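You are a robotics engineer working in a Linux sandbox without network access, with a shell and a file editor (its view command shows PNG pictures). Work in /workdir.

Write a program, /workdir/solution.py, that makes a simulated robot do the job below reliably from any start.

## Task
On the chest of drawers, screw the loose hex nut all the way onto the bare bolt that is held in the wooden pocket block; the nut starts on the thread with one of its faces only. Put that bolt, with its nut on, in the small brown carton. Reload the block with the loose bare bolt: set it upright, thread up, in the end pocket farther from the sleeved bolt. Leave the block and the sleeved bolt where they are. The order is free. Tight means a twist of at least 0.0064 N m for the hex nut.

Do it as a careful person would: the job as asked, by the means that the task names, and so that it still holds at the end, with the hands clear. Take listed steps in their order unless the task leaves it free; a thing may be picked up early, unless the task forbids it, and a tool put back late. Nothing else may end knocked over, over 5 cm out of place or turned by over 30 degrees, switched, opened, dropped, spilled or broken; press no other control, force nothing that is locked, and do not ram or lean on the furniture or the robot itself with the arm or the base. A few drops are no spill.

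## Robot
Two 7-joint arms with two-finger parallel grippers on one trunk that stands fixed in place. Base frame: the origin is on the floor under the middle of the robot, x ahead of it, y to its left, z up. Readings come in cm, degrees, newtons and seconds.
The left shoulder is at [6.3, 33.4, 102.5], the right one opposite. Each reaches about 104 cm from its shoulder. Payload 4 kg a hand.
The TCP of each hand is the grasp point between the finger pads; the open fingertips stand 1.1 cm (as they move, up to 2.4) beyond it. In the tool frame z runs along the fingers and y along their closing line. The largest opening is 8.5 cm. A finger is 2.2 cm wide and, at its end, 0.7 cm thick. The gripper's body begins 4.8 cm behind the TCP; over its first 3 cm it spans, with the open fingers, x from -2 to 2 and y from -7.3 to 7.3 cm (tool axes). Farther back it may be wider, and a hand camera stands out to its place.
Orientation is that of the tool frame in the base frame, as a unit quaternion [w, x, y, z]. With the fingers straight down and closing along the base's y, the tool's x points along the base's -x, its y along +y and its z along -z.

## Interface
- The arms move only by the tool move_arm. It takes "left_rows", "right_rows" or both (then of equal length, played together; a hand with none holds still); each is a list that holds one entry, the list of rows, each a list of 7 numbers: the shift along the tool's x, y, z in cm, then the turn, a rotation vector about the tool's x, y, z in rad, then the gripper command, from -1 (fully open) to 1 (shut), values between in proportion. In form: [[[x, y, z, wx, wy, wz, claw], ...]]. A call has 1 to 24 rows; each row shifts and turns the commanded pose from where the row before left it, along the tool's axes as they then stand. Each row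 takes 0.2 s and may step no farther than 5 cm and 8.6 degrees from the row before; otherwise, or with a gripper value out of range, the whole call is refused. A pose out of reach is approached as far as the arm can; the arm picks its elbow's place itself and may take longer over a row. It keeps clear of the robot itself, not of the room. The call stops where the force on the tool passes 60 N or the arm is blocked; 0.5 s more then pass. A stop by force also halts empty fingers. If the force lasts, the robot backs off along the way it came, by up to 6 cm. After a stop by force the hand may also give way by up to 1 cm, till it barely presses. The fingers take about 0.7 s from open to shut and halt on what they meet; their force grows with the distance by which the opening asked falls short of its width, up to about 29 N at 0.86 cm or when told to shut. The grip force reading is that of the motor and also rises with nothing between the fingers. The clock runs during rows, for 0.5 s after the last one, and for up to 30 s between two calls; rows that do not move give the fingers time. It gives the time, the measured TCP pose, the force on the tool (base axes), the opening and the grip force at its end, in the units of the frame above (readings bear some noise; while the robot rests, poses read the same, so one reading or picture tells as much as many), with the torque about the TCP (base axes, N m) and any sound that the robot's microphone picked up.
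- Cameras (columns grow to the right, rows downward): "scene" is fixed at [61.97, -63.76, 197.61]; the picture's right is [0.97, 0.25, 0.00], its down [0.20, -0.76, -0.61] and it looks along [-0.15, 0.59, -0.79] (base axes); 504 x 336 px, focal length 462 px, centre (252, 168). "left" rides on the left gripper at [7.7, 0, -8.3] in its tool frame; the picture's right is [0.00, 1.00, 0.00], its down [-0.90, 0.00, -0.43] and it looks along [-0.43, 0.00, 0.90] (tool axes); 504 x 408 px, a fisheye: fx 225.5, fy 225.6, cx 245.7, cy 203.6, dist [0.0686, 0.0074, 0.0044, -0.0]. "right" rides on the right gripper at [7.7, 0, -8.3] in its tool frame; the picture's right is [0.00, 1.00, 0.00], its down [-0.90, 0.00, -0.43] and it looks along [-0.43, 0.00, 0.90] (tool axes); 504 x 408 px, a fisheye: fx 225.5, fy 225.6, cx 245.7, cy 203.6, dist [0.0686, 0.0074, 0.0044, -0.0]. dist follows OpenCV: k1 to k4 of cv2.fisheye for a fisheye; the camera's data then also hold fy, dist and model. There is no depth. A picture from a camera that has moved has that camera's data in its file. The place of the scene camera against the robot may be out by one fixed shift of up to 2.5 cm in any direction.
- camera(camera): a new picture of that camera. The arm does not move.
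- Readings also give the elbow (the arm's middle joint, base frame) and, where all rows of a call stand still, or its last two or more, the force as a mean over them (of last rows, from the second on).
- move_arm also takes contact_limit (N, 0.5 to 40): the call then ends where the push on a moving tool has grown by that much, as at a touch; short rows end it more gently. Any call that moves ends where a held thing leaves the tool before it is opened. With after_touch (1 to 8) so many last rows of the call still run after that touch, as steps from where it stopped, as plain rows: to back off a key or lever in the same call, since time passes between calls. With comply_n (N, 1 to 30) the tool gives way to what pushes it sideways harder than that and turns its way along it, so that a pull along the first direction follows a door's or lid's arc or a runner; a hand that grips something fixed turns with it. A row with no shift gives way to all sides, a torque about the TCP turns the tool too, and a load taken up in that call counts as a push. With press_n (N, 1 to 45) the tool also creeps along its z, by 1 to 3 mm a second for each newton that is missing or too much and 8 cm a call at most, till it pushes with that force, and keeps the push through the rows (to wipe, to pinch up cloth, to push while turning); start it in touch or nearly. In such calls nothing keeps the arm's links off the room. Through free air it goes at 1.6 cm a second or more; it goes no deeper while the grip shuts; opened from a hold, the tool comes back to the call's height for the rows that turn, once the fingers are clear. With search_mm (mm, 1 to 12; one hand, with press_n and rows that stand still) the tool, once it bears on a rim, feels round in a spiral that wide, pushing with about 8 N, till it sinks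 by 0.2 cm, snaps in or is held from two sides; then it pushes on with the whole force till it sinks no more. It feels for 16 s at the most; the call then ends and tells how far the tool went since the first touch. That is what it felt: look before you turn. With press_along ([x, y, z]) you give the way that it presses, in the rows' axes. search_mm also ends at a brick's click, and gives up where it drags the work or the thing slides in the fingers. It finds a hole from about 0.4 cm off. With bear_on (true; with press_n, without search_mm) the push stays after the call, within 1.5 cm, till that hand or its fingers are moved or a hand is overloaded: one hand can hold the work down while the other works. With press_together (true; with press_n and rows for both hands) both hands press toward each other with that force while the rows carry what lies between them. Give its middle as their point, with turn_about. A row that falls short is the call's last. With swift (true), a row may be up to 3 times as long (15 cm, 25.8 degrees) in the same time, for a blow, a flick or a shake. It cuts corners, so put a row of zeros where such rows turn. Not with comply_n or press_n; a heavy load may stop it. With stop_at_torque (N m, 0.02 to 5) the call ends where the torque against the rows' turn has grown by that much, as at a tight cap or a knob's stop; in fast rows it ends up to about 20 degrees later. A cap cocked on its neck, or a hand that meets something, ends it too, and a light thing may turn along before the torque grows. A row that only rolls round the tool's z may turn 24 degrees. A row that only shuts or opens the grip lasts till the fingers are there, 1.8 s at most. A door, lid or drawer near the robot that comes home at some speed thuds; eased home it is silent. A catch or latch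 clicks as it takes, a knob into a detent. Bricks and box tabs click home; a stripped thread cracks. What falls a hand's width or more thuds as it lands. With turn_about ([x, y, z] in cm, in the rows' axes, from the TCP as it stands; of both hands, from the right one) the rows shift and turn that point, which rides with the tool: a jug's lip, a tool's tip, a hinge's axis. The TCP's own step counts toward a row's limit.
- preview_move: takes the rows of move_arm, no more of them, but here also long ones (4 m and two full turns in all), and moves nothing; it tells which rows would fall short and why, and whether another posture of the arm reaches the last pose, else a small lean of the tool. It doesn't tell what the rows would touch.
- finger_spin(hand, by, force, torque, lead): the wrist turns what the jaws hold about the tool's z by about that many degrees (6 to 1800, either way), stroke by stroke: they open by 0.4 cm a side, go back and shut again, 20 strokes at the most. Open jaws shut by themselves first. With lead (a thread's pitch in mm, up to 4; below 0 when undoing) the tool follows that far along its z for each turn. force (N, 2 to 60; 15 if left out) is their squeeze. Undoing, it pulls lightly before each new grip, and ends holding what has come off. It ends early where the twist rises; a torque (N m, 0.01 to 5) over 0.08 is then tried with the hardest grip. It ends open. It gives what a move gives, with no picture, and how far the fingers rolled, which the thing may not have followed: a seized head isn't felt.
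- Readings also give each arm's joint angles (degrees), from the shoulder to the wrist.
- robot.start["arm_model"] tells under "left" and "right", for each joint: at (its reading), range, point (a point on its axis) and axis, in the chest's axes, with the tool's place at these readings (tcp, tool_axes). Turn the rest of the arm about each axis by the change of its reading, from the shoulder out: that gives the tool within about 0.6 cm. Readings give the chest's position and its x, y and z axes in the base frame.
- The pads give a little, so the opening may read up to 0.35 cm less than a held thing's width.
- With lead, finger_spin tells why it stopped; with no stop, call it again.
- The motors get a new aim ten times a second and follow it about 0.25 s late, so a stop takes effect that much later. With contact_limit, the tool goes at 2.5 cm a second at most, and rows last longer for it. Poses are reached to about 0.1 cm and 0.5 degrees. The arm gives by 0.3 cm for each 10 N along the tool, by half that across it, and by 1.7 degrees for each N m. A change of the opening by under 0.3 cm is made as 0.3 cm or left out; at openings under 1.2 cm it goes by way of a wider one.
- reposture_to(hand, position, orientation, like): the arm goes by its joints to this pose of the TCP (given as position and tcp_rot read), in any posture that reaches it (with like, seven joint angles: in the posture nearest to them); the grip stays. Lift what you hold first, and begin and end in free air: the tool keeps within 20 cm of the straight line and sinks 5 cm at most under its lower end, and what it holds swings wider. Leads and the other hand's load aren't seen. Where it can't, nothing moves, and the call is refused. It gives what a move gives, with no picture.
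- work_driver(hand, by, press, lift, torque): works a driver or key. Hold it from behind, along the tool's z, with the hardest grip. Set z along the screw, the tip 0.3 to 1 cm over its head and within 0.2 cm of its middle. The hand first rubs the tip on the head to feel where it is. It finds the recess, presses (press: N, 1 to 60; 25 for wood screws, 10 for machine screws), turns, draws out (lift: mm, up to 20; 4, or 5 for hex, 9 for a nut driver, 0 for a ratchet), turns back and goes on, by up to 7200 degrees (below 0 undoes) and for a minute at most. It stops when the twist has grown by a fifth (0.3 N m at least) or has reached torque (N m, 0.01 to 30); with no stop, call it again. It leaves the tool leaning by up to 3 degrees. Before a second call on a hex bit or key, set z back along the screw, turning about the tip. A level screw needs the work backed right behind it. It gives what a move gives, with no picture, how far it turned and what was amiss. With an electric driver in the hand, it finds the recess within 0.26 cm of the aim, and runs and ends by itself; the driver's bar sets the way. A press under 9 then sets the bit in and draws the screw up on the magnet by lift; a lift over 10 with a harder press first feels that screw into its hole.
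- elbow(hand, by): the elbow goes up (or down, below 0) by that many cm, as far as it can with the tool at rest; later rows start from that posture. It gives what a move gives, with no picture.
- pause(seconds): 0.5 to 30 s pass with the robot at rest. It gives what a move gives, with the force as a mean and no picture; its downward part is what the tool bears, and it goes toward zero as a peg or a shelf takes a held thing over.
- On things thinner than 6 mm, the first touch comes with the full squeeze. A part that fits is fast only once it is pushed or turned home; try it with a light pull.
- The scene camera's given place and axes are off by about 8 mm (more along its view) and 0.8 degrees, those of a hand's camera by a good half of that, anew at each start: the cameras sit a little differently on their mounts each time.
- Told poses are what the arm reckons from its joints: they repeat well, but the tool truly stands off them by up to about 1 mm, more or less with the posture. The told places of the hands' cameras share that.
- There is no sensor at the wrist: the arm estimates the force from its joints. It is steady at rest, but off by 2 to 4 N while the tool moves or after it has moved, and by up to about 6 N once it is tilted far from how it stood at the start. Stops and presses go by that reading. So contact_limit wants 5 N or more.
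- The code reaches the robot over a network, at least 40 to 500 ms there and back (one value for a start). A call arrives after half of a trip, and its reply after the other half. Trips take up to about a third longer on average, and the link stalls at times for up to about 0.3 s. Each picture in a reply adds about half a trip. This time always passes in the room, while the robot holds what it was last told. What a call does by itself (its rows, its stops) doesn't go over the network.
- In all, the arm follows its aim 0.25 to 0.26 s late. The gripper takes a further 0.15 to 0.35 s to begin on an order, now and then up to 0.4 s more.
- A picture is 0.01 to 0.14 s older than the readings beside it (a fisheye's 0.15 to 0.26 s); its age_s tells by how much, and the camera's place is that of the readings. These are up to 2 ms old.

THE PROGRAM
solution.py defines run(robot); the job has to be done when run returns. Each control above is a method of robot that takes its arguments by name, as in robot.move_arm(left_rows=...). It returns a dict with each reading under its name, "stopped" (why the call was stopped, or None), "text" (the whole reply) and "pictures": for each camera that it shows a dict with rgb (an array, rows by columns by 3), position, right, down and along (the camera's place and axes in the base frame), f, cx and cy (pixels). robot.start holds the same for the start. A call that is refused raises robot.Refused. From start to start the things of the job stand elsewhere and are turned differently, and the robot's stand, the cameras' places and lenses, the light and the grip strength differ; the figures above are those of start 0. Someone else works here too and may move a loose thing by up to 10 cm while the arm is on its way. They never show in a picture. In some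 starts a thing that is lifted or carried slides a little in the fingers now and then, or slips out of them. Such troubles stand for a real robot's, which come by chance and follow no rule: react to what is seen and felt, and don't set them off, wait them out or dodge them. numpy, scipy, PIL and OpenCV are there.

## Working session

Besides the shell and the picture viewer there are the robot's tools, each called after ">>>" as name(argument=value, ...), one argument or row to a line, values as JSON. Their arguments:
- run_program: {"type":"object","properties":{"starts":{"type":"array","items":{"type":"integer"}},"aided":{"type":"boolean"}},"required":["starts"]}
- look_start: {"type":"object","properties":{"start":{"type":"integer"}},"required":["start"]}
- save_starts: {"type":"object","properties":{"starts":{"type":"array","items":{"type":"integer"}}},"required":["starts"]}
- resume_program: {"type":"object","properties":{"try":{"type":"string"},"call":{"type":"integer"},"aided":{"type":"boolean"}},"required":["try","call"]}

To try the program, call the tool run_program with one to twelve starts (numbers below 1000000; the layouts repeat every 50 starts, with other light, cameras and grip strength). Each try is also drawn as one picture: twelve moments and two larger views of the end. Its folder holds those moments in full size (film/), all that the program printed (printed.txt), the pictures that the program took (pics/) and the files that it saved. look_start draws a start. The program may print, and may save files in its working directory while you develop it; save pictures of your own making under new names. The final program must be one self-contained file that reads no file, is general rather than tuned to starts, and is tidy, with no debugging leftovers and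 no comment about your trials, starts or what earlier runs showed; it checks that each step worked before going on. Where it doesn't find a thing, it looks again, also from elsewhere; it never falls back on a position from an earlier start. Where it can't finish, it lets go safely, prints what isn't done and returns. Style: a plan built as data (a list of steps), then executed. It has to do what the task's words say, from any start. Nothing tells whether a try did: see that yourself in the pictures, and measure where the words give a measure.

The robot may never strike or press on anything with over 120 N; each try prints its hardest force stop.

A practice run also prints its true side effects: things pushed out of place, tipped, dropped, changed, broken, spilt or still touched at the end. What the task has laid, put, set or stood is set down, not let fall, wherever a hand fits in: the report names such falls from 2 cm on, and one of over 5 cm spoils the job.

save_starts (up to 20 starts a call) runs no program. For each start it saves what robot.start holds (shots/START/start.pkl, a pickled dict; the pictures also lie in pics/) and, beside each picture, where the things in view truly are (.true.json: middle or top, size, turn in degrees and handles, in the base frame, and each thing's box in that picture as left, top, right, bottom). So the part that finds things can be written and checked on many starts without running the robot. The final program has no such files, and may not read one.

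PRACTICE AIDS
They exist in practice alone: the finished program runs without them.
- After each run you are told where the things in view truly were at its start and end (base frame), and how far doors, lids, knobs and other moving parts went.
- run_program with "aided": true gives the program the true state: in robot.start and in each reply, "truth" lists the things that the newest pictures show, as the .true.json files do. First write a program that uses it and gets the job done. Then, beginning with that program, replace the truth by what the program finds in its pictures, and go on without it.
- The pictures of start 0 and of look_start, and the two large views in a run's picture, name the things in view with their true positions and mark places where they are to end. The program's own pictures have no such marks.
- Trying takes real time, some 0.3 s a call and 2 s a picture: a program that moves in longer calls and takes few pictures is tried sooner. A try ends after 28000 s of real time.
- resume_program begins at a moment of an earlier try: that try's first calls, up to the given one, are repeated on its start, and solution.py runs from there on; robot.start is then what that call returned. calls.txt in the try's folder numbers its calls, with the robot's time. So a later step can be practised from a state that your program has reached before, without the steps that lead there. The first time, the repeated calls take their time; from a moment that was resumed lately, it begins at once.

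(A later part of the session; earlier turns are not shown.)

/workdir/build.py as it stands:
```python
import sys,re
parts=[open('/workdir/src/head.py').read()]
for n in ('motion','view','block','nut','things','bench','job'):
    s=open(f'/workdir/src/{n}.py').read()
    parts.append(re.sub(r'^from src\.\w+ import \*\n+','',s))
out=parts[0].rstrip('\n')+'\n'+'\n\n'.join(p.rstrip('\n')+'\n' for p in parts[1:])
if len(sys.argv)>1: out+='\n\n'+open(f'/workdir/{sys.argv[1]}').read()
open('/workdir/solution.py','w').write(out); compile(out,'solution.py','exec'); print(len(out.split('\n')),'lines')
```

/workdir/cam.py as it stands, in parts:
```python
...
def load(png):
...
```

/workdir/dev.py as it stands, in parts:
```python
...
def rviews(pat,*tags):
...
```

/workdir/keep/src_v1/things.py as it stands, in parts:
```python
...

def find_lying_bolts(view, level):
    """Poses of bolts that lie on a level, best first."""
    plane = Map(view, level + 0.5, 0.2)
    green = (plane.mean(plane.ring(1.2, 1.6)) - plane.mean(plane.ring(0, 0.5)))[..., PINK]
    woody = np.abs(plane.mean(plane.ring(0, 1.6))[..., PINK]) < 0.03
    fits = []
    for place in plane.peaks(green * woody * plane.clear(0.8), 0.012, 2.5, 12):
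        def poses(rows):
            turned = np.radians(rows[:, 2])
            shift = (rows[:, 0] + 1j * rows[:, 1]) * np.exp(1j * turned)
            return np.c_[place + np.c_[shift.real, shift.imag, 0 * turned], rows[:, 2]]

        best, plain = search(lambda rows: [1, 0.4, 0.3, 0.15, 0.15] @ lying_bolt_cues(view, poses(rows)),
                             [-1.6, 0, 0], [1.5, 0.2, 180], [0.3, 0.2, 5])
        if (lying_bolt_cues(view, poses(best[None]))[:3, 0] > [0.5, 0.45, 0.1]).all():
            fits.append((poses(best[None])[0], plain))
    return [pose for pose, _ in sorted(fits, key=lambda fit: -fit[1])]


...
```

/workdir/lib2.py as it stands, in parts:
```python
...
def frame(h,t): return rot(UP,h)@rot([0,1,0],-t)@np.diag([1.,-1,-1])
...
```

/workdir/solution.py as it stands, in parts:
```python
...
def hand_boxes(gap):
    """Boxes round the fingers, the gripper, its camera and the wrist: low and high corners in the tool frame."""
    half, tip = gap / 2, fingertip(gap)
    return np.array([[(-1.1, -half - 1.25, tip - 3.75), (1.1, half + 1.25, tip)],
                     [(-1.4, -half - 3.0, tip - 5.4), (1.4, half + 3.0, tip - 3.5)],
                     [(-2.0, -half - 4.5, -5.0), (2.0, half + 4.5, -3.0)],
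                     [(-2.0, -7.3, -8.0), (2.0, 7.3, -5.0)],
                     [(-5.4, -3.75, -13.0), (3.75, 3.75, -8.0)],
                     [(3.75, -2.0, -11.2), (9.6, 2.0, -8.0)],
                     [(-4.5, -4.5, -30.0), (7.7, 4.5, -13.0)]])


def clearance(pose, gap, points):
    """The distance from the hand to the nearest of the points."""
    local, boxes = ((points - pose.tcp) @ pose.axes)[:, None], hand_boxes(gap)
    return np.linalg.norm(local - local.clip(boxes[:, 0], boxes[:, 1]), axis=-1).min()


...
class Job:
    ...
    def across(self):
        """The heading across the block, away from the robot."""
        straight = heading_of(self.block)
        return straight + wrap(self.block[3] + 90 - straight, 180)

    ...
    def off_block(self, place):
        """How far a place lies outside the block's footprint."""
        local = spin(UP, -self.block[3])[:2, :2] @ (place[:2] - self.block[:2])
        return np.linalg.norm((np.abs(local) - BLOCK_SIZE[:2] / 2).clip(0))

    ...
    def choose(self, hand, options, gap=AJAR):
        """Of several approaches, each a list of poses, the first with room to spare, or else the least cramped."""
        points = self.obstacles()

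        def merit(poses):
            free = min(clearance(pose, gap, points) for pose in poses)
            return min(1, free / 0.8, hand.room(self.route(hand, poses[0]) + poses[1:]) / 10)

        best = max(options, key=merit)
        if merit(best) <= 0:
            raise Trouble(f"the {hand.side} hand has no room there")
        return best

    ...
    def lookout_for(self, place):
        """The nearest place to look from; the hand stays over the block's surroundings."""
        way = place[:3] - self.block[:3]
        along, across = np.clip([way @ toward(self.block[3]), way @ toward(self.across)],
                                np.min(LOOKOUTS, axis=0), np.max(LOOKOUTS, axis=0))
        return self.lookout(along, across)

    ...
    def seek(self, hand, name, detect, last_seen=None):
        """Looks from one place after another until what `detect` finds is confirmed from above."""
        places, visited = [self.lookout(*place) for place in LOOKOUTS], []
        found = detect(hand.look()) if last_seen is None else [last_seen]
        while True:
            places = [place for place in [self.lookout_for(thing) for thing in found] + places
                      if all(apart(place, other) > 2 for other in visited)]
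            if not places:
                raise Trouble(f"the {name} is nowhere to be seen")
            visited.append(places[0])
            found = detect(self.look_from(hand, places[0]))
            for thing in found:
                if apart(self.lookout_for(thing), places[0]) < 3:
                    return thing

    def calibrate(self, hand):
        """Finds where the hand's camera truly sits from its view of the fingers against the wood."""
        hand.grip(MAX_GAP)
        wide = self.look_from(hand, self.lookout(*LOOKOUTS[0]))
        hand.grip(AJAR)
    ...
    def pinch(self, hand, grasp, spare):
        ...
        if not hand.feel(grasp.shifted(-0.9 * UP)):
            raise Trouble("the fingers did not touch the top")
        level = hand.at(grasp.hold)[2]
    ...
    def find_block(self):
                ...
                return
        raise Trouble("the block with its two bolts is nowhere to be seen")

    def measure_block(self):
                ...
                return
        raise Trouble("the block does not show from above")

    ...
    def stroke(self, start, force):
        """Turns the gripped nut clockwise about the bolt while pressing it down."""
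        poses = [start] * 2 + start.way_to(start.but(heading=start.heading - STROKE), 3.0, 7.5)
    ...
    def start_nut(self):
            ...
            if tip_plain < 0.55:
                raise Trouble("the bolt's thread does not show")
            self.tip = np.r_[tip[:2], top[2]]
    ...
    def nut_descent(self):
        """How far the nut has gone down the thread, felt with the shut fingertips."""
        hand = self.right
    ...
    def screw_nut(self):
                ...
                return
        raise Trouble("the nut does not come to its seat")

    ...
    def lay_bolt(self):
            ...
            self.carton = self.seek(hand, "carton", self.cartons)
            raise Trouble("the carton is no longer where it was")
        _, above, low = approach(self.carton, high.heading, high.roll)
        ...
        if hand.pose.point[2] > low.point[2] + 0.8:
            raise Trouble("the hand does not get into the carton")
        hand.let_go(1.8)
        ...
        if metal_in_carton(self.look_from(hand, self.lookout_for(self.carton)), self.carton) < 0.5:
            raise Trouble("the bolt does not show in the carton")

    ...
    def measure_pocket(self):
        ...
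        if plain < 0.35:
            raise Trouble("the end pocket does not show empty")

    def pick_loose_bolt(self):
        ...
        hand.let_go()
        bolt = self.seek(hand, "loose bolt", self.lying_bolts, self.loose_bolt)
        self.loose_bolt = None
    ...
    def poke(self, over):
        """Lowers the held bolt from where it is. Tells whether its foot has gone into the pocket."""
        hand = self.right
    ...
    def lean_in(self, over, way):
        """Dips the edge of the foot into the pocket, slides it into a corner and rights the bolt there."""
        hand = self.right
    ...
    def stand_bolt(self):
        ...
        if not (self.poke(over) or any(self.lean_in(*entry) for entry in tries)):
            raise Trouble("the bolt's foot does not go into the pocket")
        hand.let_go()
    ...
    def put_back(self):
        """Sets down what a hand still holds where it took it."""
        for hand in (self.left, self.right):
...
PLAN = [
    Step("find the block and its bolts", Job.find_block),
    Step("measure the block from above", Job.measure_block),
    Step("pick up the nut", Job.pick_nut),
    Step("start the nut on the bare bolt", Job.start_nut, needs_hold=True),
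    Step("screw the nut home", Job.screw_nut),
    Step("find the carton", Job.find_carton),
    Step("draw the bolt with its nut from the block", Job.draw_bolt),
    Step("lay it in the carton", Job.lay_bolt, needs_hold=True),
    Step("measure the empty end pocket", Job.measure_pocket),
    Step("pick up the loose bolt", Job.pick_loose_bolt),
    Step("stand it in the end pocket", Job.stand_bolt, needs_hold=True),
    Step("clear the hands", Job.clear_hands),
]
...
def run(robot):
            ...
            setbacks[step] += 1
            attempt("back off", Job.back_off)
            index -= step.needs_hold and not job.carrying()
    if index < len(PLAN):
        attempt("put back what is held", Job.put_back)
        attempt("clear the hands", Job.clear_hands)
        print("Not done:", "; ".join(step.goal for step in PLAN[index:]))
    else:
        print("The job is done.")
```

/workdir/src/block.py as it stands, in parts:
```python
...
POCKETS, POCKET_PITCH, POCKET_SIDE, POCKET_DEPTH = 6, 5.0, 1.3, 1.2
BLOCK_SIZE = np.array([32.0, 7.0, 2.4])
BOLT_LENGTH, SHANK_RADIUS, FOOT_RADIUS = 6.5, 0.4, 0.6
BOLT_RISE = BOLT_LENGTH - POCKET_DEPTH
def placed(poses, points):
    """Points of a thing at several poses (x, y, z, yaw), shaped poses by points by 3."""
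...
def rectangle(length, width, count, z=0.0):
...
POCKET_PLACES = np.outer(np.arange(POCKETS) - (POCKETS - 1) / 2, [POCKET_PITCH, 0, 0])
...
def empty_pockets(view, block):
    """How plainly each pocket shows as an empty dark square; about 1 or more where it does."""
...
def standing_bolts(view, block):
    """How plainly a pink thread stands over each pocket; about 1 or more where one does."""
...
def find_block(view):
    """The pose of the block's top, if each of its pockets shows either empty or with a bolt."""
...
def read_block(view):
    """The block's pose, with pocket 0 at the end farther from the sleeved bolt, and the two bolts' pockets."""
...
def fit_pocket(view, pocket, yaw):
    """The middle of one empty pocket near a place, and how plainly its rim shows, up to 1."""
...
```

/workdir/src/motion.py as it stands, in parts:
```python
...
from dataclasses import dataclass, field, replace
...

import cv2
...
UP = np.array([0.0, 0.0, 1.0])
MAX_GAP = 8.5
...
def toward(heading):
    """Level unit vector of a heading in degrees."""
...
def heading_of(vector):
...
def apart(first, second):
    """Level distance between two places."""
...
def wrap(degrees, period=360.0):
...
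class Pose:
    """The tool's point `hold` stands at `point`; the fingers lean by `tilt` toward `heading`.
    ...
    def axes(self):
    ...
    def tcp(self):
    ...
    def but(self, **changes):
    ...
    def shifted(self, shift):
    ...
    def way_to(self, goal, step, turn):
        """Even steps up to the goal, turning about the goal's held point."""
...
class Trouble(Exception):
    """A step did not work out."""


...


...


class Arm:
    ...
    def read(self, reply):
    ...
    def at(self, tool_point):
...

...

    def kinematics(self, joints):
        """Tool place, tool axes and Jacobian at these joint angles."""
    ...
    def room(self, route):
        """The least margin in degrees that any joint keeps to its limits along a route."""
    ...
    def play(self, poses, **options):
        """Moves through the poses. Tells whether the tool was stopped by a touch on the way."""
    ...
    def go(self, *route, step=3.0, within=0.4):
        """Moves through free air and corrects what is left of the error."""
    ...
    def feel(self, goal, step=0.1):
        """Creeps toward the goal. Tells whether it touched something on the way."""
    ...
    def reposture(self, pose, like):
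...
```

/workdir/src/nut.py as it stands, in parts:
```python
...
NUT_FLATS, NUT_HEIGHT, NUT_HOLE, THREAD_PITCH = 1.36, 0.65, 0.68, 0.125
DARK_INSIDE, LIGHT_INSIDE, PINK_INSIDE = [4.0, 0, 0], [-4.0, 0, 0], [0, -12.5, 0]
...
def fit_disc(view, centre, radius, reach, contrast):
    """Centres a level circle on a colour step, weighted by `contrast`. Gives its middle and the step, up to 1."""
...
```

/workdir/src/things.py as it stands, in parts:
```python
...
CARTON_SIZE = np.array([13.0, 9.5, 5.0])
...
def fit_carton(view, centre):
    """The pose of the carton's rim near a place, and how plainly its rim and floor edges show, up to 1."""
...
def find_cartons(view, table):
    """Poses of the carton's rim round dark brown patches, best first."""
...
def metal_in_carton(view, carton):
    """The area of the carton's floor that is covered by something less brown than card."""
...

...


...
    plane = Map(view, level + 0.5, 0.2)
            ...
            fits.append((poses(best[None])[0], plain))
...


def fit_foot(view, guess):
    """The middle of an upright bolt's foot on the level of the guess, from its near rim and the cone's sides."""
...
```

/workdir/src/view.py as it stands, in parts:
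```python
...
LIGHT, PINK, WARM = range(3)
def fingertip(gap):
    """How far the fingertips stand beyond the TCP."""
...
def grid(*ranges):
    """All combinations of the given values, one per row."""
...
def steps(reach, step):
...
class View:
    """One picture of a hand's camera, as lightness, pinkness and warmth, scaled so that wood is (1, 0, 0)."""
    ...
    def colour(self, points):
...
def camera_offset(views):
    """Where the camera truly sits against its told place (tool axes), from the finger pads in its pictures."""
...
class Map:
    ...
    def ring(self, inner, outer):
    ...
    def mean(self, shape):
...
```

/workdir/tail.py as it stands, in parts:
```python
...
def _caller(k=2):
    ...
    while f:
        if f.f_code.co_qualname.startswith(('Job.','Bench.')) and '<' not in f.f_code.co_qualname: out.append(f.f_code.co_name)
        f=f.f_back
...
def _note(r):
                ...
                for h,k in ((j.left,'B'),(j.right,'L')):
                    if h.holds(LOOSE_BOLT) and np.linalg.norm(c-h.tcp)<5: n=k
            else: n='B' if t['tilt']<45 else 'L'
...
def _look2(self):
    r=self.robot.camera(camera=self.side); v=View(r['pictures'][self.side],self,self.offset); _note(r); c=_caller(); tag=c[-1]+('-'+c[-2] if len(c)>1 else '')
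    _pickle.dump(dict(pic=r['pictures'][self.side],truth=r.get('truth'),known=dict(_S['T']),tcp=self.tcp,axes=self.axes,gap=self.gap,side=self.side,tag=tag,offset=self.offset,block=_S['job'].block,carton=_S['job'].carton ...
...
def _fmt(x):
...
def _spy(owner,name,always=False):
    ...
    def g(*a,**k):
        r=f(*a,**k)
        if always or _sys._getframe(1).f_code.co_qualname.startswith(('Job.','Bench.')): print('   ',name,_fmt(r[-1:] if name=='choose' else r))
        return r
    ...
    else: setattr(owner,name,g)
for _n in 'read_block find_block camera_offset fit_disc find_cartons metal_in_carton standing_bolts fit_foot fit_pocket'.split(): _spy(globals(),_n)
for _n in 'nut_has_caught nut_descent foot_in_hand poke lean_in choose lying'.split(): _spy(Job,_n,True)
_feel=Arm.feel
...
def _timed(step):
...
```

```bash
cd /workdir; cat > src/bench.py <<'E'
from src.things import *

AJAR, SAFE_HEIGHT, LOOK_TILT = 2.6, 14.0, 30.0
PAD_CORNER = np.array([-1.1, 0.0, fingertip(1.3)])
READY_JOINTS = [20, 0, 0, 90, 0, 60, 0]
REST = {"left": Pose(np.array([36.0, 28.0, 118.0]), -25, 40), "right": Pose(np.array([33.0, -32.0, 118.0]), 30, 40)}
LOOKOUTS = [(0, 4), (-13, -11), (-9, 12), (9, 12), (8, -11), (22, 22), (4, 24), (-12, 24), (22, 2)]


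@dataclass(frozen=True)
class Kind:
    """A small thing: how it is found, and how it is pinched where it lies, at headings `period` apart."""
    name: str
    find: Callable
    width: float
    period: float
    tilt: float


def hand_boxes(gap):
    """Boxes round the fingers, the gripper, its camera and the wrist: low and high corners in the tool frame."""
    half, tip = gap / 2, fingertip(gap)
    return np.array([[(-1.1, -half - 1.25, tip - 3.75), (1.1, half + 1.25, tip)],
                     [(-1.4, -half - 3.0, tip - 5.4), (1.4, half + 3.0, tip - 3.5)],
                     [(-2.0, -half - 4.5, -5.0), (2.0, half + 4.5, -3.0)],
                     [(-2.0, -7.3, -8.0), (2.0, 7.3, -5.0)],
                     [(-5.4, -3.75, -13.0), (3.75, 3.75, -8.0)],
                     [(3.75, -2.0, -11.2), (9.6, 2.0, -8.0)],
                     [(-4.5, -4.5, -30.0), (7.7, 4.5, -13.0)]])


def clearance(pose, gap, points):
    """The distance from the hand to the nearest of the points."""
    local, boxes = ((points - pose.tcp) @ pose.axes)[:, None], hand_boxes(gap)
    return np.linalg.norm(local - local.clip(boxes[:, 0], boxes[:, 1]), axis=-1).min(initial=np.inf)


class Hand(Arm):
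    """An arm with its camera and its load."""

    def __init__(self, robot, side):
        super().__init__(robot, side)
        self.shoulder = self.chest[0] + self.chest[1] @ self.model["point"][1]
        self.offset = np.zeros(3)
        self.taken_at = None

    def look(self):
        return View(self.robot.camera(camera=self.side)["pictures"][self.side], self, self.offset)

    def facing(self, place):
        return heading_of(place[:3] - self.shoulder)

    def holds(self, kind):
        return self.opening == 0 and -0.2 < self.gap - kind.width < 0.3

    def expect(self, kind):
        if not self.holds(kind):
            raise Lost(f"the {kind.name} is not in the {self.side} hand")

    def take(self):
        self.grip(0)
        self.taken_at = self.pose

    def let_go(self, opening=AJAR):
        self.grip(opening)
        self.taken_at = None


class Bench:
    """The two hands, what is known of the things on the chest, and the ways to work among them."""

    def __init__(self, robot):
        self.left, self.right = Hand(robot, "left"), Hand(robot, "right")
        self.block = self.carton = None
        self.standing = set()

    @property
    def table(self):
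        return self.block[2] - BLOCK_SIZE[2]

    @property
    def across(self):
        """The heading across the block, away from the robot."""
        straight = heading_of(self.block)
        return straight + wrap(self.block[3] + 90 - straight, 180)

    @property
    def directions(self):
        """Along the block to the robot's left, and across it."""
        return np.array([toward(self.across + 90), toward(self.across)])

    def spot(self, along, across):
        return self.block[:3] + [along, across] @ self.directions

    def pocket(self, index):
        return placed(self.block, POCKET_PLACES)[0, index]

    def off_block(self, place):
        """How far a place lies outside the block's footprint."""
        return np.linalg.norm((np.abs(self.directions @ (place[:3] - self.block[:3])) - BLOCK_SIZE[:2] / 2).clip(0))

    def ground(self, place):
        return self.table if self.off_block(place) > 0 else self.block[2]

    def obstacles(self):
        parts = [placed(self.block, grid(steps(BLOCK_SIZE[0] / 2, 0.5), steps(BLOCK_SIZE[1] / 2, 1), [0, -1.2]))[0]]
        parts += [self.pocket(index) + ring(0.8, 6, z) for index in self.standing for z in np.linspace(1, BOLT_RISE, 5)]
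        if self.carton is not None:
            parts += [placed(self.carton, rectangle(*CARTON_SIZE[:2], 16, -z)[0])[0] for z in range(5)]
        return np.vstack(parts)

    def raised(self, pose):
        return pose.shifted(max(0, self.table + SAFE_HEIGHT - pose.tcp[2]) * UP)

    def route(self, start, goal):
        """The way between two poses: up, across at a safe height, and down. The wrist rolls only over the block."""
        ends = [self.raised(start), self.raised(goal)]
        rolling = [pose.shifted((self.block[:3] - pose.tcp) * [1, 1, 0]) for pose in ends]
        return [ends[0], *(rolling if abs(goal.roll - start.roll) > 45 else []), ends[1], goal]

    def park(self, hand):
        rest = REST[hand.side]
        if hand.pose is not rest:
            if self.block is not None:
                hand.go(*self.route(hand.pose, rest))
            hand.reposture(rest, READY_JOINTS)

    def travel(self, hand, goal, within=0.4):
        self.park(self.left if hand is self.right else self.right)
        hand.go(*self.route(hand.pose, goal), within=within)

    def choose(self, hand, approaches, gap=AJAR):
        """Of several approaches, each a list of poses, the first with room to spare, or else the least cramped."""
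        points = self.obstacles()

        def merit(poses):
            higher = points[points[:, 2] > poses[-1].point[2] + 0.1]
            free = min(clearance(pose, gap, higher) for pose in poses)
            return min(1, free / 0.8, hand.room(self.route(hand.pose, poses[0]) + poses[1:]) / 10)

        best = max(approaches, key=merit, default=None)
        if best is None or merit(best) < 0.2:
            raise Cramped(f"the {hand.side} hand has no room there")
        return best

    def lookout_for(self, place):
        """The nearest place to look from; the hand stays over the block's surroundings."""
        way = self.directions @ (place[:3] - self.block[:3])
        return self.spot(*way.clip(np.min(LOOKOUTS, axis=0), np.max(LOOKOUTS, axis=0)))

    def looking_at(self, hand, place):
        """The pose from which the camera sees a place from above, ahead of the fingers."""
        heading = hand.facing(place)
        return Pose(np.r_[place[:2], self.table + SAFE_HEIGHT] - 8 * toward(heading), heading, LOOK_TILT)

    def look_at(self, hand, place):
        self.travel(hand, self.looking_at(hand, place))
        return hand.look()

    def calibrate(self, hand):
        """Finds where the hand's camera truly sits from its view of the fingers against the wood."""
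        hand.grip(MAX_GAP)
        wide = self.look_at(hand, self.spot(*LOOKOUTS[0]))
        hand.grip(AJAR)
        hand.offset = hand.offset + camera_offset([wide, hand.look()])

    def cartons(self, view):
        return [carton for carton in find_cartons(view, self.table) if self.off_block(carton) > 4]

    def lying(self, kind, view):
        """The things of a kind that lie on the top or on the block, apart from the carton and the standing bolts."""
        return [thing for level in (self.table, self.block[2]) for thing in kind.find(view, level)
                if self.ground(thing) == level and all(apart(thing, self.pocket(index)) > 2 for index in self.standing)
                and (self.carton is None or apart(thing, self.carton) > CARTON_SIZE[1] / 2)]

    def seek(self, hand, name, detect, last_seen=None):
        """Looks from one place after another until what `detect` finds is confirmed from above."""
        places, visited = [self.spot(*lookout) for lookout in LOOKOUTS], []
        found = detect(hand.look()) if last_seen is None else [last_seen]
        while True:
            places = [place for place in [self.lookout_for(thing) for thing in found] + places
                      if all(apart(place, other) > 2 for other in visited)
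                      and hand.room(self.route(hand.pose, self.looking_at(hand, place))) > 0]
            if not places:
                raise Trouble(f"the {name} is nowhere to be seen")
            visited.append(places[0])
            found = detect(self.look_at(hand, places[0]))
            for thing in found:
                if apart(self.lookout_for(thing), places[0]) < 3:
                    return thing

    def approach(self, place, heading, tilt):
        """From a hover with a place in view down to the pads' corners on the ground on both sides of it."""
        grasp = Pose(np.r_[place[:2], self.ground(place)] - 0.3 * toward(heading), heading, tilt, hold=PAD_CORNER)
        return [grasp.shifted(3.2 * UP - 2 * toward(heading)), grasp.shifted(3.2 * UP), grasp]

    def approaches(self, hand, thing, period, tilts, swing):
        """Approaches to a lying thing within `swing` of the arm's own direction, the straightest first."""
        straight = hand.facing(thing)
        turns = sorted(wrap(thing[3] - straight + np.arange(0, 360, period)), key=abs)
        return [self.approach(thing, straight + turn, tilt) for tilt in tilts for turn in turns if abs(turn) <= swing]

    def pinch(self, hand, grasp):
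        """Feels for the ground with the open fingers, shuts them just above it and lifts. Gives the level felt."""
        hand.go(grasp.shifted(3.2 * UP), grasp.shifted(0.9 * UP), step=1.0, within=0.15)
        if not hand.feel(grasp.shifted(-0.9 * UP)):
            raise Trouble("the fingers did not touch the top")
        level = hand.at(grasp.hold)[2]
        grasp = grasp.but(point=np.r_[grasp.point[:2], level + 0.06])
        hand.go(grasp.shifted(0.3 * UP))
        hand.go(grasp, within=0.06)
        hand.take()
        hand.go(self.raised(grasp))
        return level

    def set_down(self, hand, pose):
        self.travel(hand, pose.shifted(2 * UP), within=0.15)
        hand.feel(pose.shifted(-0.3 * UP), step=0.15)
        hand.let_go()
        hand.go(hand.pose.shifted(3 * UP))

    def pick(self, hand, kind):
        """Finds a lying thing and picks it up. Gives how much higher than expected its ground was."""
        hand.let_go()
        detect = partial(self.lying, kind)
        thing = self.seek(hand, kind.name, detect)
        try:
            hover, _, _ = self.choose(hand, self.approaches(hand, thing, kind.period, [kind.tilt], 65))
        except Cramped:
            self.bring_forward(kind, thing, hand)
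            raise
        self.travel(hand, hover, within=0.15)
        seen = [other for other in detect(hand.look()) if apart(other, thing) < 1.0]
        if not seen:
            raise Trouble(f"the {kind.name} is no longer where it was")
        _, _, grasp = self.approach(seen[0], hover.heading + wrap(seen[0][3] - hover.heading, kind.period), kind.tilt)
        level = self.pinch(hand, grasp)
        hand.expect(kind)
        return level - grasp.point[2]

    def bring_forward(self, kind, thing, taker):
        """Has either hand move an awkwardly lying thing before the block and turn it to suit the taker."""
        period, front = min(kind.period, 180), self.spot(-6, -8.5)
        for hand in (self.right, self.left):
            with suppress(Cramped):
                _, _, grasp = self.choose(hand, self.approaches(hand, thing, period, [0, 20, 40], 180))
                break
        else:
            return
        hand.let_go()
        self.travel(hand, grasp.shifted(3.2 * UP))
        self.pinch(hand, grasp)
        hand.expect(kind)
        suited = taker.facing(front) + 20 + grasp.heading - thing[3]
        headings = sorted(hand.facing(front) + steps(180, 15), key=lambda other: abs(wrap(other - suited, kind.period)))
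        self.set_down(hand, self.choose(hand, [self.approach(front, other, grasp.tilt)[1:] for other in headings])[-1])

    def back_off(self):
        """Lets go of what is not carried and lifts the hands to the safe height."""
        for hand in (self.left, self.right):
            if hand.opening == 0 and hand.taken_at is None:
                hand.let_go()
            if self.block is not None and hand.pose is not REST[hand.side]:
                hand.go(self.raised(hand.pose))

    def put_back(self):
        """Sets down what a hand still holds where it took it."""
        for hand in (self.left, self.right):
            if hand.taken_at is not None and hand.gap > 0.5:
                self.set_down(hand, hand.taken_at)

    def clear_hands(self):
        self.park(self.right)
        self.park(self.left)
E
cat > src/job.py <<'E'
from src.bench import *

NUT = Kind("nut", find_nuts, NUT_FLATS, 60, 30)
LOOSE_BOLT = Kind("loose bolt", partial(find_lying_bolts, nutted=False), 2 * SHANK_RADIUS, 360, 50)
NUTTED_BOLT = Kind("bolt with its nut", partial(find_lying_bolts, nutted=True), 2 * SHANK_RADIUS, 180, 25)

# Where the things sit in the tool frame when they are held.
NUT_HOLD = np.array([-0.72, 0.0, 2.3])
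NUT_REGRIP = np.array([0.0, 0.0, 1.4])
SHANK_HOLD = np.array([0.0, 0.0, 1.6])
FOOT_HOLD = np.array([1.57, 0.0, 4.8])

STROKE = 120.0
SURVEYS = [Pose(np.array([40.0, -20.0, 118.0]), 25, 40), Pose(np.array([44.0, -12.0, 118.0]), 35, 35),
           Pose(np.array([44.0, -26.0, 120.0]), 45, 40), Pose(np.array([40.0, -12.0, 122.0]), 0, 45)]


class Job(Bench):
    """The steps of the job. The right hand screws and reloads, the left one serves the carton."""

    def __init__(self, robot):
        super().__init__(robot)
        self.bare = self.thread_top = self.nut_grip = self.carton_rolls = self.end_pocket = None

    def survey(self):
        self.park(self.left)
        for lookout in SURVEYS:
            self.right.reposture(lookout, READY_JOINTS)
            found = read_block(self.right.look())
            if found:
                self.block, self.bare, sleeved = found
                self.standing = {self.bare, sleeved}
                return
        raise Trouble("the block with its two bolts is nowhere to be seen")

    def measure_block(self):
        self.calibrate(self.right)
        for lookout in (LOOKOUTS[0], (-5, 1), (5, 1), (0, -3)):
            view = self.look_at(self.right, self.spot(*lookout))
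            block = find_block(view)
            if block is not None and apart(block, self.block) < 2.5:
                self.block = np.r_[block[:3], self.block[3] + wrap(block[3] - self.block[3], 180)]
                self.carton = next(iter(self.cartons(view)), None)
                return
        raise Trouble("the block does not show from above")

    def pick_nut(self):
        self.block[2] += self.pick(self.right, NUT)

    def aim_nut(self, behind):
        """Sees the held nut and the bolt's end in one picture. Gives the pose that has the nut on that end."""
        hand, top = self.right, self.pocket(self.bare) + BOLT_RISE * UP
        view = hand.look()
        nut, hole = fit_disc(view, hand.at(NUT_HOLD), NUT_HOLE / 2, 0.8, LIGHT_INSIDE)
        end, pink = fit_disc(view, top - 0.4 * UP, SHANK_RADIUS, 1.0, PINK_INSIDE)
        if pink < 0.55:
            raise Trouble("the bolt's thread does not show")
        self.thread_top = np.r_[end[:2], top[2]]
        return behind.but(point=self.thread_top + NUT_HEIGHT / 2 * UP, hold=hand.to_tool(nut) if hole > 0.6 else NUT_HOLD)

    def stroke(self, start, force):
        """Turns the gripped nut clockwise about the bolt while pressing it down."""
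        poses = [start] * 2 + start.way_to(start.but(heading=start.heading - STROKE), 3.0, 7.5)
        self.right.play(poses, press_n=force, press_along=(start.axes.T @ -UP).tolist())

    def nut_has_caught(self):
        """Lifts and leans the nut a little: a bolt that it has caught follows and stays hidden under it."""
        hand, upright = self.right, self.right.pose
        down = (BOLT_LENGTH + NUT_HEIGHT / 2) * -UP
        lifted = upright.but(point=upright.point + down + 0.5 * UP, hold=upright.hold + upright.axes.T @ down)
        hand.go(lifted, lifted.but(tilt=upright.tilt + 9))
        view, nut = hand.look(), hand.at(upright.hold)
        _, pink = fit_disc(view, nut + toward(upright.heading) - 0.8 * UP, SHANK_RADIUS, 0.7, PINK_INSIDE)
        caught = pink < 0.55 and view.colour(nut + ring(0.15))[:, LIGHT].mean() < 0.45
        hand.go(lifted, within=0.08)
        hand.go(upright if caught else upright.shifted(1.5 * UP), within=0.08)
        return caught

    def turn_nut_over(self):
        """Lays the nut on the block, takes it from the side and lets it down past its tipping point."""
        hand, place, heading = self.right, self.spot(-POCKET_PITCH, -2.0), self.across + 20
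        self.set_down(hand, self.approach(place, heading, NUT.tilt)[-1])
        self.pinch(hand, self.approach(place + 0.6 * toward(heading), heading, 68)[-1])
        hand.expect(NUT)
        self.set_down(hand, Pose(place + 0.3 * UP, heading, 57, 180, PAD_CORNER * [-1, 1, 1]))

    def start_nut(self):
        hand, top = self.right, self.pocket(self.bare) + BOLT_RISE * UP
        heading = hand.facing(top) + 50
        behind = Pose(top + 0.8 * UP - 2.5 * toward(heading), heading, NUT.tilt, hold=NUT_HOLD)
        self.travel(hand, behind.shifted(UP))
        for nudge in [0 * UP, *ring(0.12, 3)]:
            hand.go(behind.shifted(UP), behind, within=0.1)
            hand.expect(NUT)
            on_top = self.aim_nut(behind).shifted(nudge)
            hand.go(on_top.shifted(0.7 * UP), within=0.04)
            if not hand.feel(on_top.shifted(-0.6 * UP)):
                hand.go(on_top.shifted(UP))
                continue
            on_top = on_top.but(point=np.r_[on_top.point[:2], hand.at(on_top.hold)[2]])
            self.stroke(on_top, 8)
            hand.expect(NUT)
            if self.nut_has_caught():
                self.nut_grip = on_top.shifted(-nudge).but(hold=NUT_REGRIP)
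                hand.let_go()
                return
        self.turn_nut_over()
        raise Lost("the nut does not catch with that face, and has been turned over")

    def turn_nut(self, descent, force):
        hand, grip = self.right, self.nut_grip.shifted(-descent * UP)
        hand.go(grip.but(heading=hand.pose.heading), grip, within=0.1)
        hand.grip(0)
        hand.expect(NUT)
        self.stroke(grip, force)
        hand.let_go()

    def nut_descent(self):
        """How far the nut has gone down the thread, felt with the shut fingertips."""
        hand = self.right
        touch = self.nut_grip.shifted(NUT_HEIGHT / 2 * UP).but(hold=np.r_[PAD_CORNER[:2], fingertip(0)])
        hand.go(self.nut_grip, touch.shifted(UP))
        hand.grip(0)
        hand.go(touch.shifted(0.2 * UP), within=0.06)
        touched = hand.feel(touch.shifted(-1.2 * UP), step=0.07)
        descent = touch.point[2] - hand.at(touch.hold)[2]
        hand.go(touch.shifted(UP))
        hand.let_go()
        if not touched:
            raise Trouble("the fingertips did not meet the nut")
        return descent

    def screw_nut(self):
        """Turns the nut until it sinks no further; from then on it turns the bolt along, against the pocket."""
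        a_stroke = THREAD_PITCH * STROKE / 360
        for descent in np.arange(0, 0.45, a_stroke):
            self.turn_nut(descent, 8)
        descent = self.nut_descent()
        for _ in range(4):
            for _ in range(3):
                self.turn_nut(descent, 14)
            before, descent = descent, self.nut_descent()
            if descent - before < 1.6 * a_stroke and descent > 2 * THREAD_PITCH:
                return
        raise Trouble("the nut does not come to its seat")

    def find_carton(self):
        self.calibrate(self.left)
        self.carton = self.seek(self.left, "carton", self.cartons, self.carton)

    def bolt_in_carton(self):
        view = self.look_at(self.left, self.lookout_for(self.carton))
        return metal_in_carton(view, fit_carton(view, self.carton)[0]) > 0.6

    def draw_bolt(self):
        hand, shank = self.left, self.thread_top - 2.8 * UP
        grasps = [Pose(shank, hand.facing(shank) + turn, 57, hold=SHANK_HOLD) for turn in (20, 25, 30, 35, 0, -25)]
        before, grasp = self.choose(hand, [[grasp.shifted(-4 * grasp.axes[:, 2]), grasp] for grasp in grasps])
        self.travel(hand, before, within=0.15)
        hand.go(grasp, step=1.0, within=0.1)
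        hand.take()
        hand.go(grasp.shifted(2 * UP), step=0.5)
        hand.go(self.raised(grasp))
        hand.expect(NUTTED_BOLT)

    def take_bolt(self):
        """Takes the bolt from its pocket, or from wherever it has slipped to."""
        self.left.let_go()
        self.standing.discard(self.bare)
        pocket = self.pocket(self.bare)
        if standing_bolts(self.look_at(self.left, pocket), self.block)[self.bare] > 0.6:
            self.draw_bolt()
            self.carton_rolls = [180, -180]
        elif not self.bolt_in_carton():
            self.pick(self.left, NUTTED_BOLT)
            self.carton_rolls = [0]

    def lower_into_carton(self):
        hand, straight = self.left, heading_of(self.carton)
        heading = straight + wrap(self.carton[3] - straight, 90)
        place = np.r_[self.carton[:2], self.table + 2.2] - 0.3 * toward(heading)
        lows = [Pose(place, heading, NUTTED_BOLT.tilt, roll, SHANK_HOLD)
                for roll in sorted(self.carton_rolls, key=lambda roll: abs(roll - hand.pose.roll))]
        high, low = self.choose(hand, [[low.shifted(11 * UP), low] for low in lows], 1.8)
        self.travel(hand, high if high.roll else high.shifted(-7 * toward(heading)))
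        hand.expect(NUTTED_BOLT)
        if not any(apart(seen, self.carton) < 1.2 and abs(wrap(seen[3] - self.carton[3], 180)) < 8
                   for seen in self.cartons(hand.look())):
            self.carton = self.seek(hand, "carton", self.cartons)
            raise Trouble("the carton is no longer where it was")
        hand.go(high, low.shifted(5 * UP), within=0.15)
        hand.feel(low, step=0.2)
        if hand.pose.point[2] > low.point[2] + 0.6:
            raise Trouble("the hand does not get into the carton")
        hand.let_go(1.8)
        hand.go(low.shifted(5 * UP), step=0.7)

    def lay_bolt(self):
        if self.left.holds(NUTTED_BOLT):
            self.lower_into_carton()
        if not self.bolt_in_carton():
            raise Lost("the bolt does not show in the carton")

    def measure_pocket(self):
        hand, pocket = self.right, self.pocket(0)
        self.travel(hand, self.approach(pocket, self.across, LOOK_TILT)[0], within=0.15)
        self.end_pocket, plain = fit_pocket(hand.look(), pocket, self.block[3])
        if plain < 0.35:
            raise Trouble("the end pocket does not show empty")

    def pick_loose_bolt(self):
        self.pick(self.right, LOOSE_BOLT)

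    def foot_in_hand(self):
        """Where the bolt's foot is in the tool frame, seen while it stands on the block beside the pocket."""
        hand, forward = self.right, toward(self.across)
        view, foot = hand.look(), np.r_[hand.at(FOOT_HOLD)[:2], self.end_pocket[2]]
        slip = fit_foot(view, foot) - foot - (fit_pocket(view, self.end_pocket, self.block[3])[0] - self.end_pocket)
        if abs(slip @ forward) < 0.3:
            slip -= 0.7 * (slip @ forward) * forward  # the camera judges depth poorly from here
        return hand.to_tool(foot + slip)

    def poke(self, over):
        """Lowers the held bolt from where it is. Tells whether its foot has gone into the pocket."""
        hand = self.right
        hand.feel(hand.pose.shifted((over.point[2] - POCKET_DEPTH - 0.3 - hand.at(over.hold)[2]) * UP))
        return over.point[2] - hand.at(over.hold)[2] > POCKET_DEPTH * 2 / 3

    def lean_in(self, over, way):
        """Dips the edge of the foot into the pocket, slides it into a corner and rights the bolt there."""
        hand, edge = self.right, over.hold + over.axes.T @ (FOOT_RADIUS * way)
        dipped = over.but(hold=edge, lean=25 * np.cross(UP, way)).shifted(0.3 * way - 0.15 * UP)
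        hand.go(over.shifted(0.4 * UP))
        hand.go(dipped.shifted(0.45 * UP), within=0.05)
        if hand.feel(dipped) or hand.at(edge)[2] > over.point[2] - 0.04:
            return False
        cornered = dipped.shifted(0.65 * way)
        hand.play(dipped.way_to(cornered, 0.1, 5.0))
        hand.play(cornered.way_to(cornered.but(lean=over.lean).shifted(0.08 * way), 0.1, 3.0))
        return self.poke(over)

    def stand_bolt(self):
        hand, forward = self.right, toward(self.across)
        beside = Pose(self.end_pocket - 1.6 * toward(self.block[3]), self.across, 92 - LOOSE_BOLT.tilt, hold=FOOT_HOLD)
        rolls = sorted([180, -180], key=lambda roll: abs(roll - hand.pose.roll))
        above, = self.choose(hand, [[beside.but(roll=roll).shifted(2 * UP)] for roll in rolls], LOOSE_BOLT.width)
        self.travel(hand, above, within=0.1)
        hand.expect(LOOSE_BOLT)
        if hand.feel(above.shifted(-3.2 * UP)):
            over = above.but(point=self.end_pocket, hold=self.foot_in_hand())
            hand.go(hand.pose.shifted(0.4 * UP))
            hand.go(over.shifted(0.4 * UP), within=0.04)
            entries = [(over.shifted(nudge * forward), toward(self.across + turn))
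                       for nudge, turn in ((0, -45), (0, 45), (0.3, -45), (-0.3, 45))]
            if self.poke(over) or any(self.lean_in(*entry) for entry in entries):
                hand.let_go()
                hand.go(hand.pose.shifted(-4 * hand.axes[:, 2]))
                return
        self.put_back()
        raise Lost("the bolt's foot does not go into the pocket")

    def check_bolt(self):
        top = self.end_pocket + BOLT_RISE * UP
        for shift in (0, 4):
            view = self.look_at(self.right, top + shift * toward(self.across))
            end, pink = fit_disc(view, top - 0.4 * UP, SHANK_RADIUS, 1.0, PINK_INSIDE)
            if pink > 0.55 and apart(end, top) < 0.6:
                return
        raise Lost("the bolt does not stand upright in the pocket")


@dataclass(frozen=True)
class Step:
    """`back` is how many steps the plan goes back when the thing in work gets lost in this one."""
    goal: str
    action: Callable
    back: int = 0


PLAN = [
    Step("find the block and its bolts", Job.survey),
    Step("measure the block from above", Job.measure_block),
    Step("pick up the nut", Job.pick_nut),
    Step("start the nut on the bare bolt", Job.start_nut, back=1),
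    Step("screw the nut home", Job.screw_nut, back=2),
    Step("find the carton", Job.find_carton),
    Step("take the bolt with its nut", Job.take_bolt),
    Step("lay the bolt in the carton", Job.lay_bolt, back=1),
    Step("measure the empty end pocket", Job.measure_pocket),
    Step("pick up the loose bolt", Job.pick_loose_bolt),
    Step("stand the loose bolt in the end pocket", Job.stand_bolt, back=1),
    Step("check that it stands upright", Job.check_bolt, back=2),
    Step("clear the hands", Job.clear_hands),
]
BACK_OFF = Step("back off", Job.back_off)
GIVE_UP = [Step("put back what is held", Job.put_back), PLAN[-1]]
SETBACKS_A_STEP = 5


def run(robot):
    job, index, setbacks = Job(robot), 0, Counter()

    def attempt(step):
        """Carries out a step. Gives what went wrong, or None."""
        try:
            step.action(job)
        except (Trouble, robot.Refused) as trouble:
            print(f"Could not {step.goal}: {trouble}.")
            return trouble
        return None

    while index < len(PLAN) and setbacks[index] < SETBACKS_A_STEP:
        trouble = attempt(PLAN[index])
        if trouble is None:
            index += 1
        else:
            setbacks[index] += 1
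            attempt(BACK_OFF)
            index -= PLAN[index].back if isinstance(trouble, Lost) else 0
    if index == len(PLAN):
        print("The job is done.")
        return
    for step in GIVE_UP:
        attempt(step)
    print("Not done:", "; ".join(step.goal for step in PLAN[index:-1] or PLAN[-1:]))
E
python - <<'E'
def edit(p,*pairs):
    s=open(p).read()
    for a,b in pairs:
        assert s.count(a)==1,(p,s.count(a),a); s=s.replace(a,b)
    open(p,'w').write(s)
edit('/workdir/src/motion.py',
("from dataclasses import dataclass, field, replace\n","from collections import Counter\nfrom contextlib import suppress\nfrom dataclasses import dataclass, field, replace\nfrom functools import partial\nfrom typing import Callable\n"),
('''    """A step did not work out."""
''','''    """A step did not work out."""


class Lost(Trouble):
    """The thing in work is no longer in the hand or where it was put."""


class Cramped(Trouble):
    """No approach is both clear and in reach."""
'''),
('''    def kinematics(self''','''    def to_tool(self, point):
        return self.axes.T @ (point - self.tcp)

    def kinematics(self'''))
edit('/workdir/src/things.py',
('''def find_lying_bolts(view, level):
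    """Poses of bolts that lie on a level, best first."""''','''def has_nut(view, bolt):
    """Whether a lying bolt is as green at its thread's end as a nut makes it."""
    end, ground = (view.colour(placed(bolt, grid([-3.2, -3.0], across, [0.3]))[0])[:, PINK]
                   for across in ([-0.45, -0.2, 0.2, 0.45], [-1.3, 1.3]))
    return end.mean() < np.median(ground) - 0.01


def find_lying_bolts(view, level, nutted):
    """Poses of bolts with or without a nut that lie on a level, best first."""'''),
("    return [pose for pose, _ in sorted(fits, key=lambda fit: -fit[1])]\n","    return [pose for pose, _ in sorted(fits, key=lambda fit: -fit[1]) if has_nut(view, pose) == nutted]\n"))
edit('/workdir/build.py',("'things','job'","'things','bench','job'"))
edit('/workdir/tail.py',
("startswith('Job.') and '<'","startswith(('Job.','Bench.')) and '<'"),
("f_code.co_qualname.startswith('Job.'): print","f_code.co_qualname.startswith(('Job.','Bench.')): print"),
("h.holds(.8)","h.holds(LOOSE_BOLT)"),
("find_nuts fit_disc nut_corner find_cartons metal_in_carton find_lying_bolts","fit_disc find_cartons metal_in_carton standing_bolts"),
("lean_in choose'","lean_in choose lying'"),
("print('   ',name,_fmt(r))","print('   ',name,_fmt(r[-1:] if name=='choose' else r))"))
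E
cat > inj.py <<'E'

# ---- practice only: mishaps caused on purpose
import os as _os
_start=int(_os.getcwd().split('start')[-1]); _rng=np.random.default_rng(_start); _mode=MODES[_start]
print('MODE',_mode)
def _short_screw(job):
    for d in (0,.04): job.turn_nut(d,8)
def _swap(goal,action):
    i=[s.goal for s in PLAN].index(goal); PLAN[i]=_timed(replace(PLAN[i],action=action))
def _once(goal,pre,orig):
    done=[]
    def act(job):
        if not done: done.append(1); print('  INJECT',_mode); pre(job); print('  INJECTED')
        orig(job)
    _swap(goal,act)
def _drop(hand,job,u,v,z):
    p=hand.pose; job.travel(hand,p.but(point=np.r_[job.spot(u,v)[:2],job.table+z],heading=hand.facing(job.spot(u,v))+_rng.uniform(-20,20),hold=np.zeros(3)))
    hand.grip(2.0); hand.grip(0)
def _lay(job,kind,u,v,turn):
    h=job.right; t=job.seek(h,kind.name,partial(job.lying,kind)); g=job.choose(h,job.approaches(h,t,min(kind.period,180),[20,0],180))[-1]
    job.travel(h,g.shifted(3.2*UP)); job.pinch(h,g); job.set_down(h,job.approach(job.spot(u,v),g.heading+turn,g.tilt)[-1]); job.back_off()
if not _mode.startswith('full'): _swap('screw the nut home',_short_screw)
_m=_mode.split(); _a=[float(x) for x in _m[1:]]
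if _m[0]=='nutdrop': _once('start the nut on the bare bolt',lambda j:_drop(j.right,j,*_a),Job.start_nut)
if _m[0]=='flip': _once('start the nut on the bare bolt',lambda j:j.turn_nut_over(),Job.start_nut)
if _m[0]=='nutlay': _once('pick up the nut',lambda j:_lay(j,NUT,*_a),Job.pick_nut)
if _m[0]=='boltdrop': _once('lay the bolt in the carton',lambda j:_drop(j.left,j,*_a),Job.lay_bolt)
if _m[0]=='loosedrop': _once('stand the loose bolt in the end pocket',lambda j:_drop(j.right,j,*_a),Job.stand_bolt)
if _m[0]=='looselay': _once('pick up the loose bolt',lambda j:_lay(j,LOOSE_BOLT,*_a),Job.pick_loose_bolt)
if _m[0] in('nutdrop','flip','nutlay'): del PLAN[5:-1]
if _m[0]=='boltdrop': del PLAN[8:-1]
E
cat > mk.py <<'E'
import sys,subprocess
modes=eval(sys.argv[1])
open('/workdir/tail_i.py','w').write(open('/workdir/tail.py').read()+f'\nMODES={modes!r}\n'+open('/workdir/inj.py').read())
subprocess.run(['python','/workdir/build.py','tail_i.py']); print(list(modes))
E
cat > t12.py <<'E'
from dev import *
from src.job import *
np.set_printoptions(precision=3,suppress=True,linewidth=200)
R=collections.defaultdict(list)
for r,v in rviews('022*','pick_loose_bolt','pick_loose_bolt-seek','measure_pocket','measure_block-look_from','find_carton-calibrate'):
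    B=r['block']; n=B[:3]-15*toward(135)-10.5*toward(45)
    f=[p for p in find_lying_bolts(v,95.,False) if apart(p,n)<1.5]; g=find_lying_bolts(v,95.,True)
    R[r['tag']].append([len(f)>0,len(g)>0])
    if r['tag']=='find_carton-calibrate': R['standing'].append([standing_bolts(v,B)[0],empty_pockets(v,B)[0]])
for k,a in R.items(): a=np.array(a,float); print(k,len(a),a.mean(0),a.min(0),a.max(0))
E
python t12.py; python mk.py "{313:'full',314:'flip',317:'nutdrop -8 6 14',320:'nutlay -6 4.8 0',323:'boltdrop 0 9 14',325:'boltdrop -9 4 14',329:'loosedrop -8 -6 14',331:'looselay -10 -8 140'}"
```

```text
measure_block-look_from 14 [0.929 0.   ] [0. 0.] [1. 0.]
find_carton-calibrate 24 [0.75 0.  ] [0. 0.] [1. 0.]
standing 24 [0.635 0.048] [0.033 0.   ] [1.55  0.422]
measure_pocket 24 [0.5 0. ] [0. 0.] [1. 0.]
pick_loose_bolt-seek 12 [1. 0.] [1. 0.] [1. 0.]
pick_loose_bolt 12 [1. 0.] [1. 0.] [1. 0.]
1383 lines
[313, 314, 317, 320, 323, 325, 329, 331]
```

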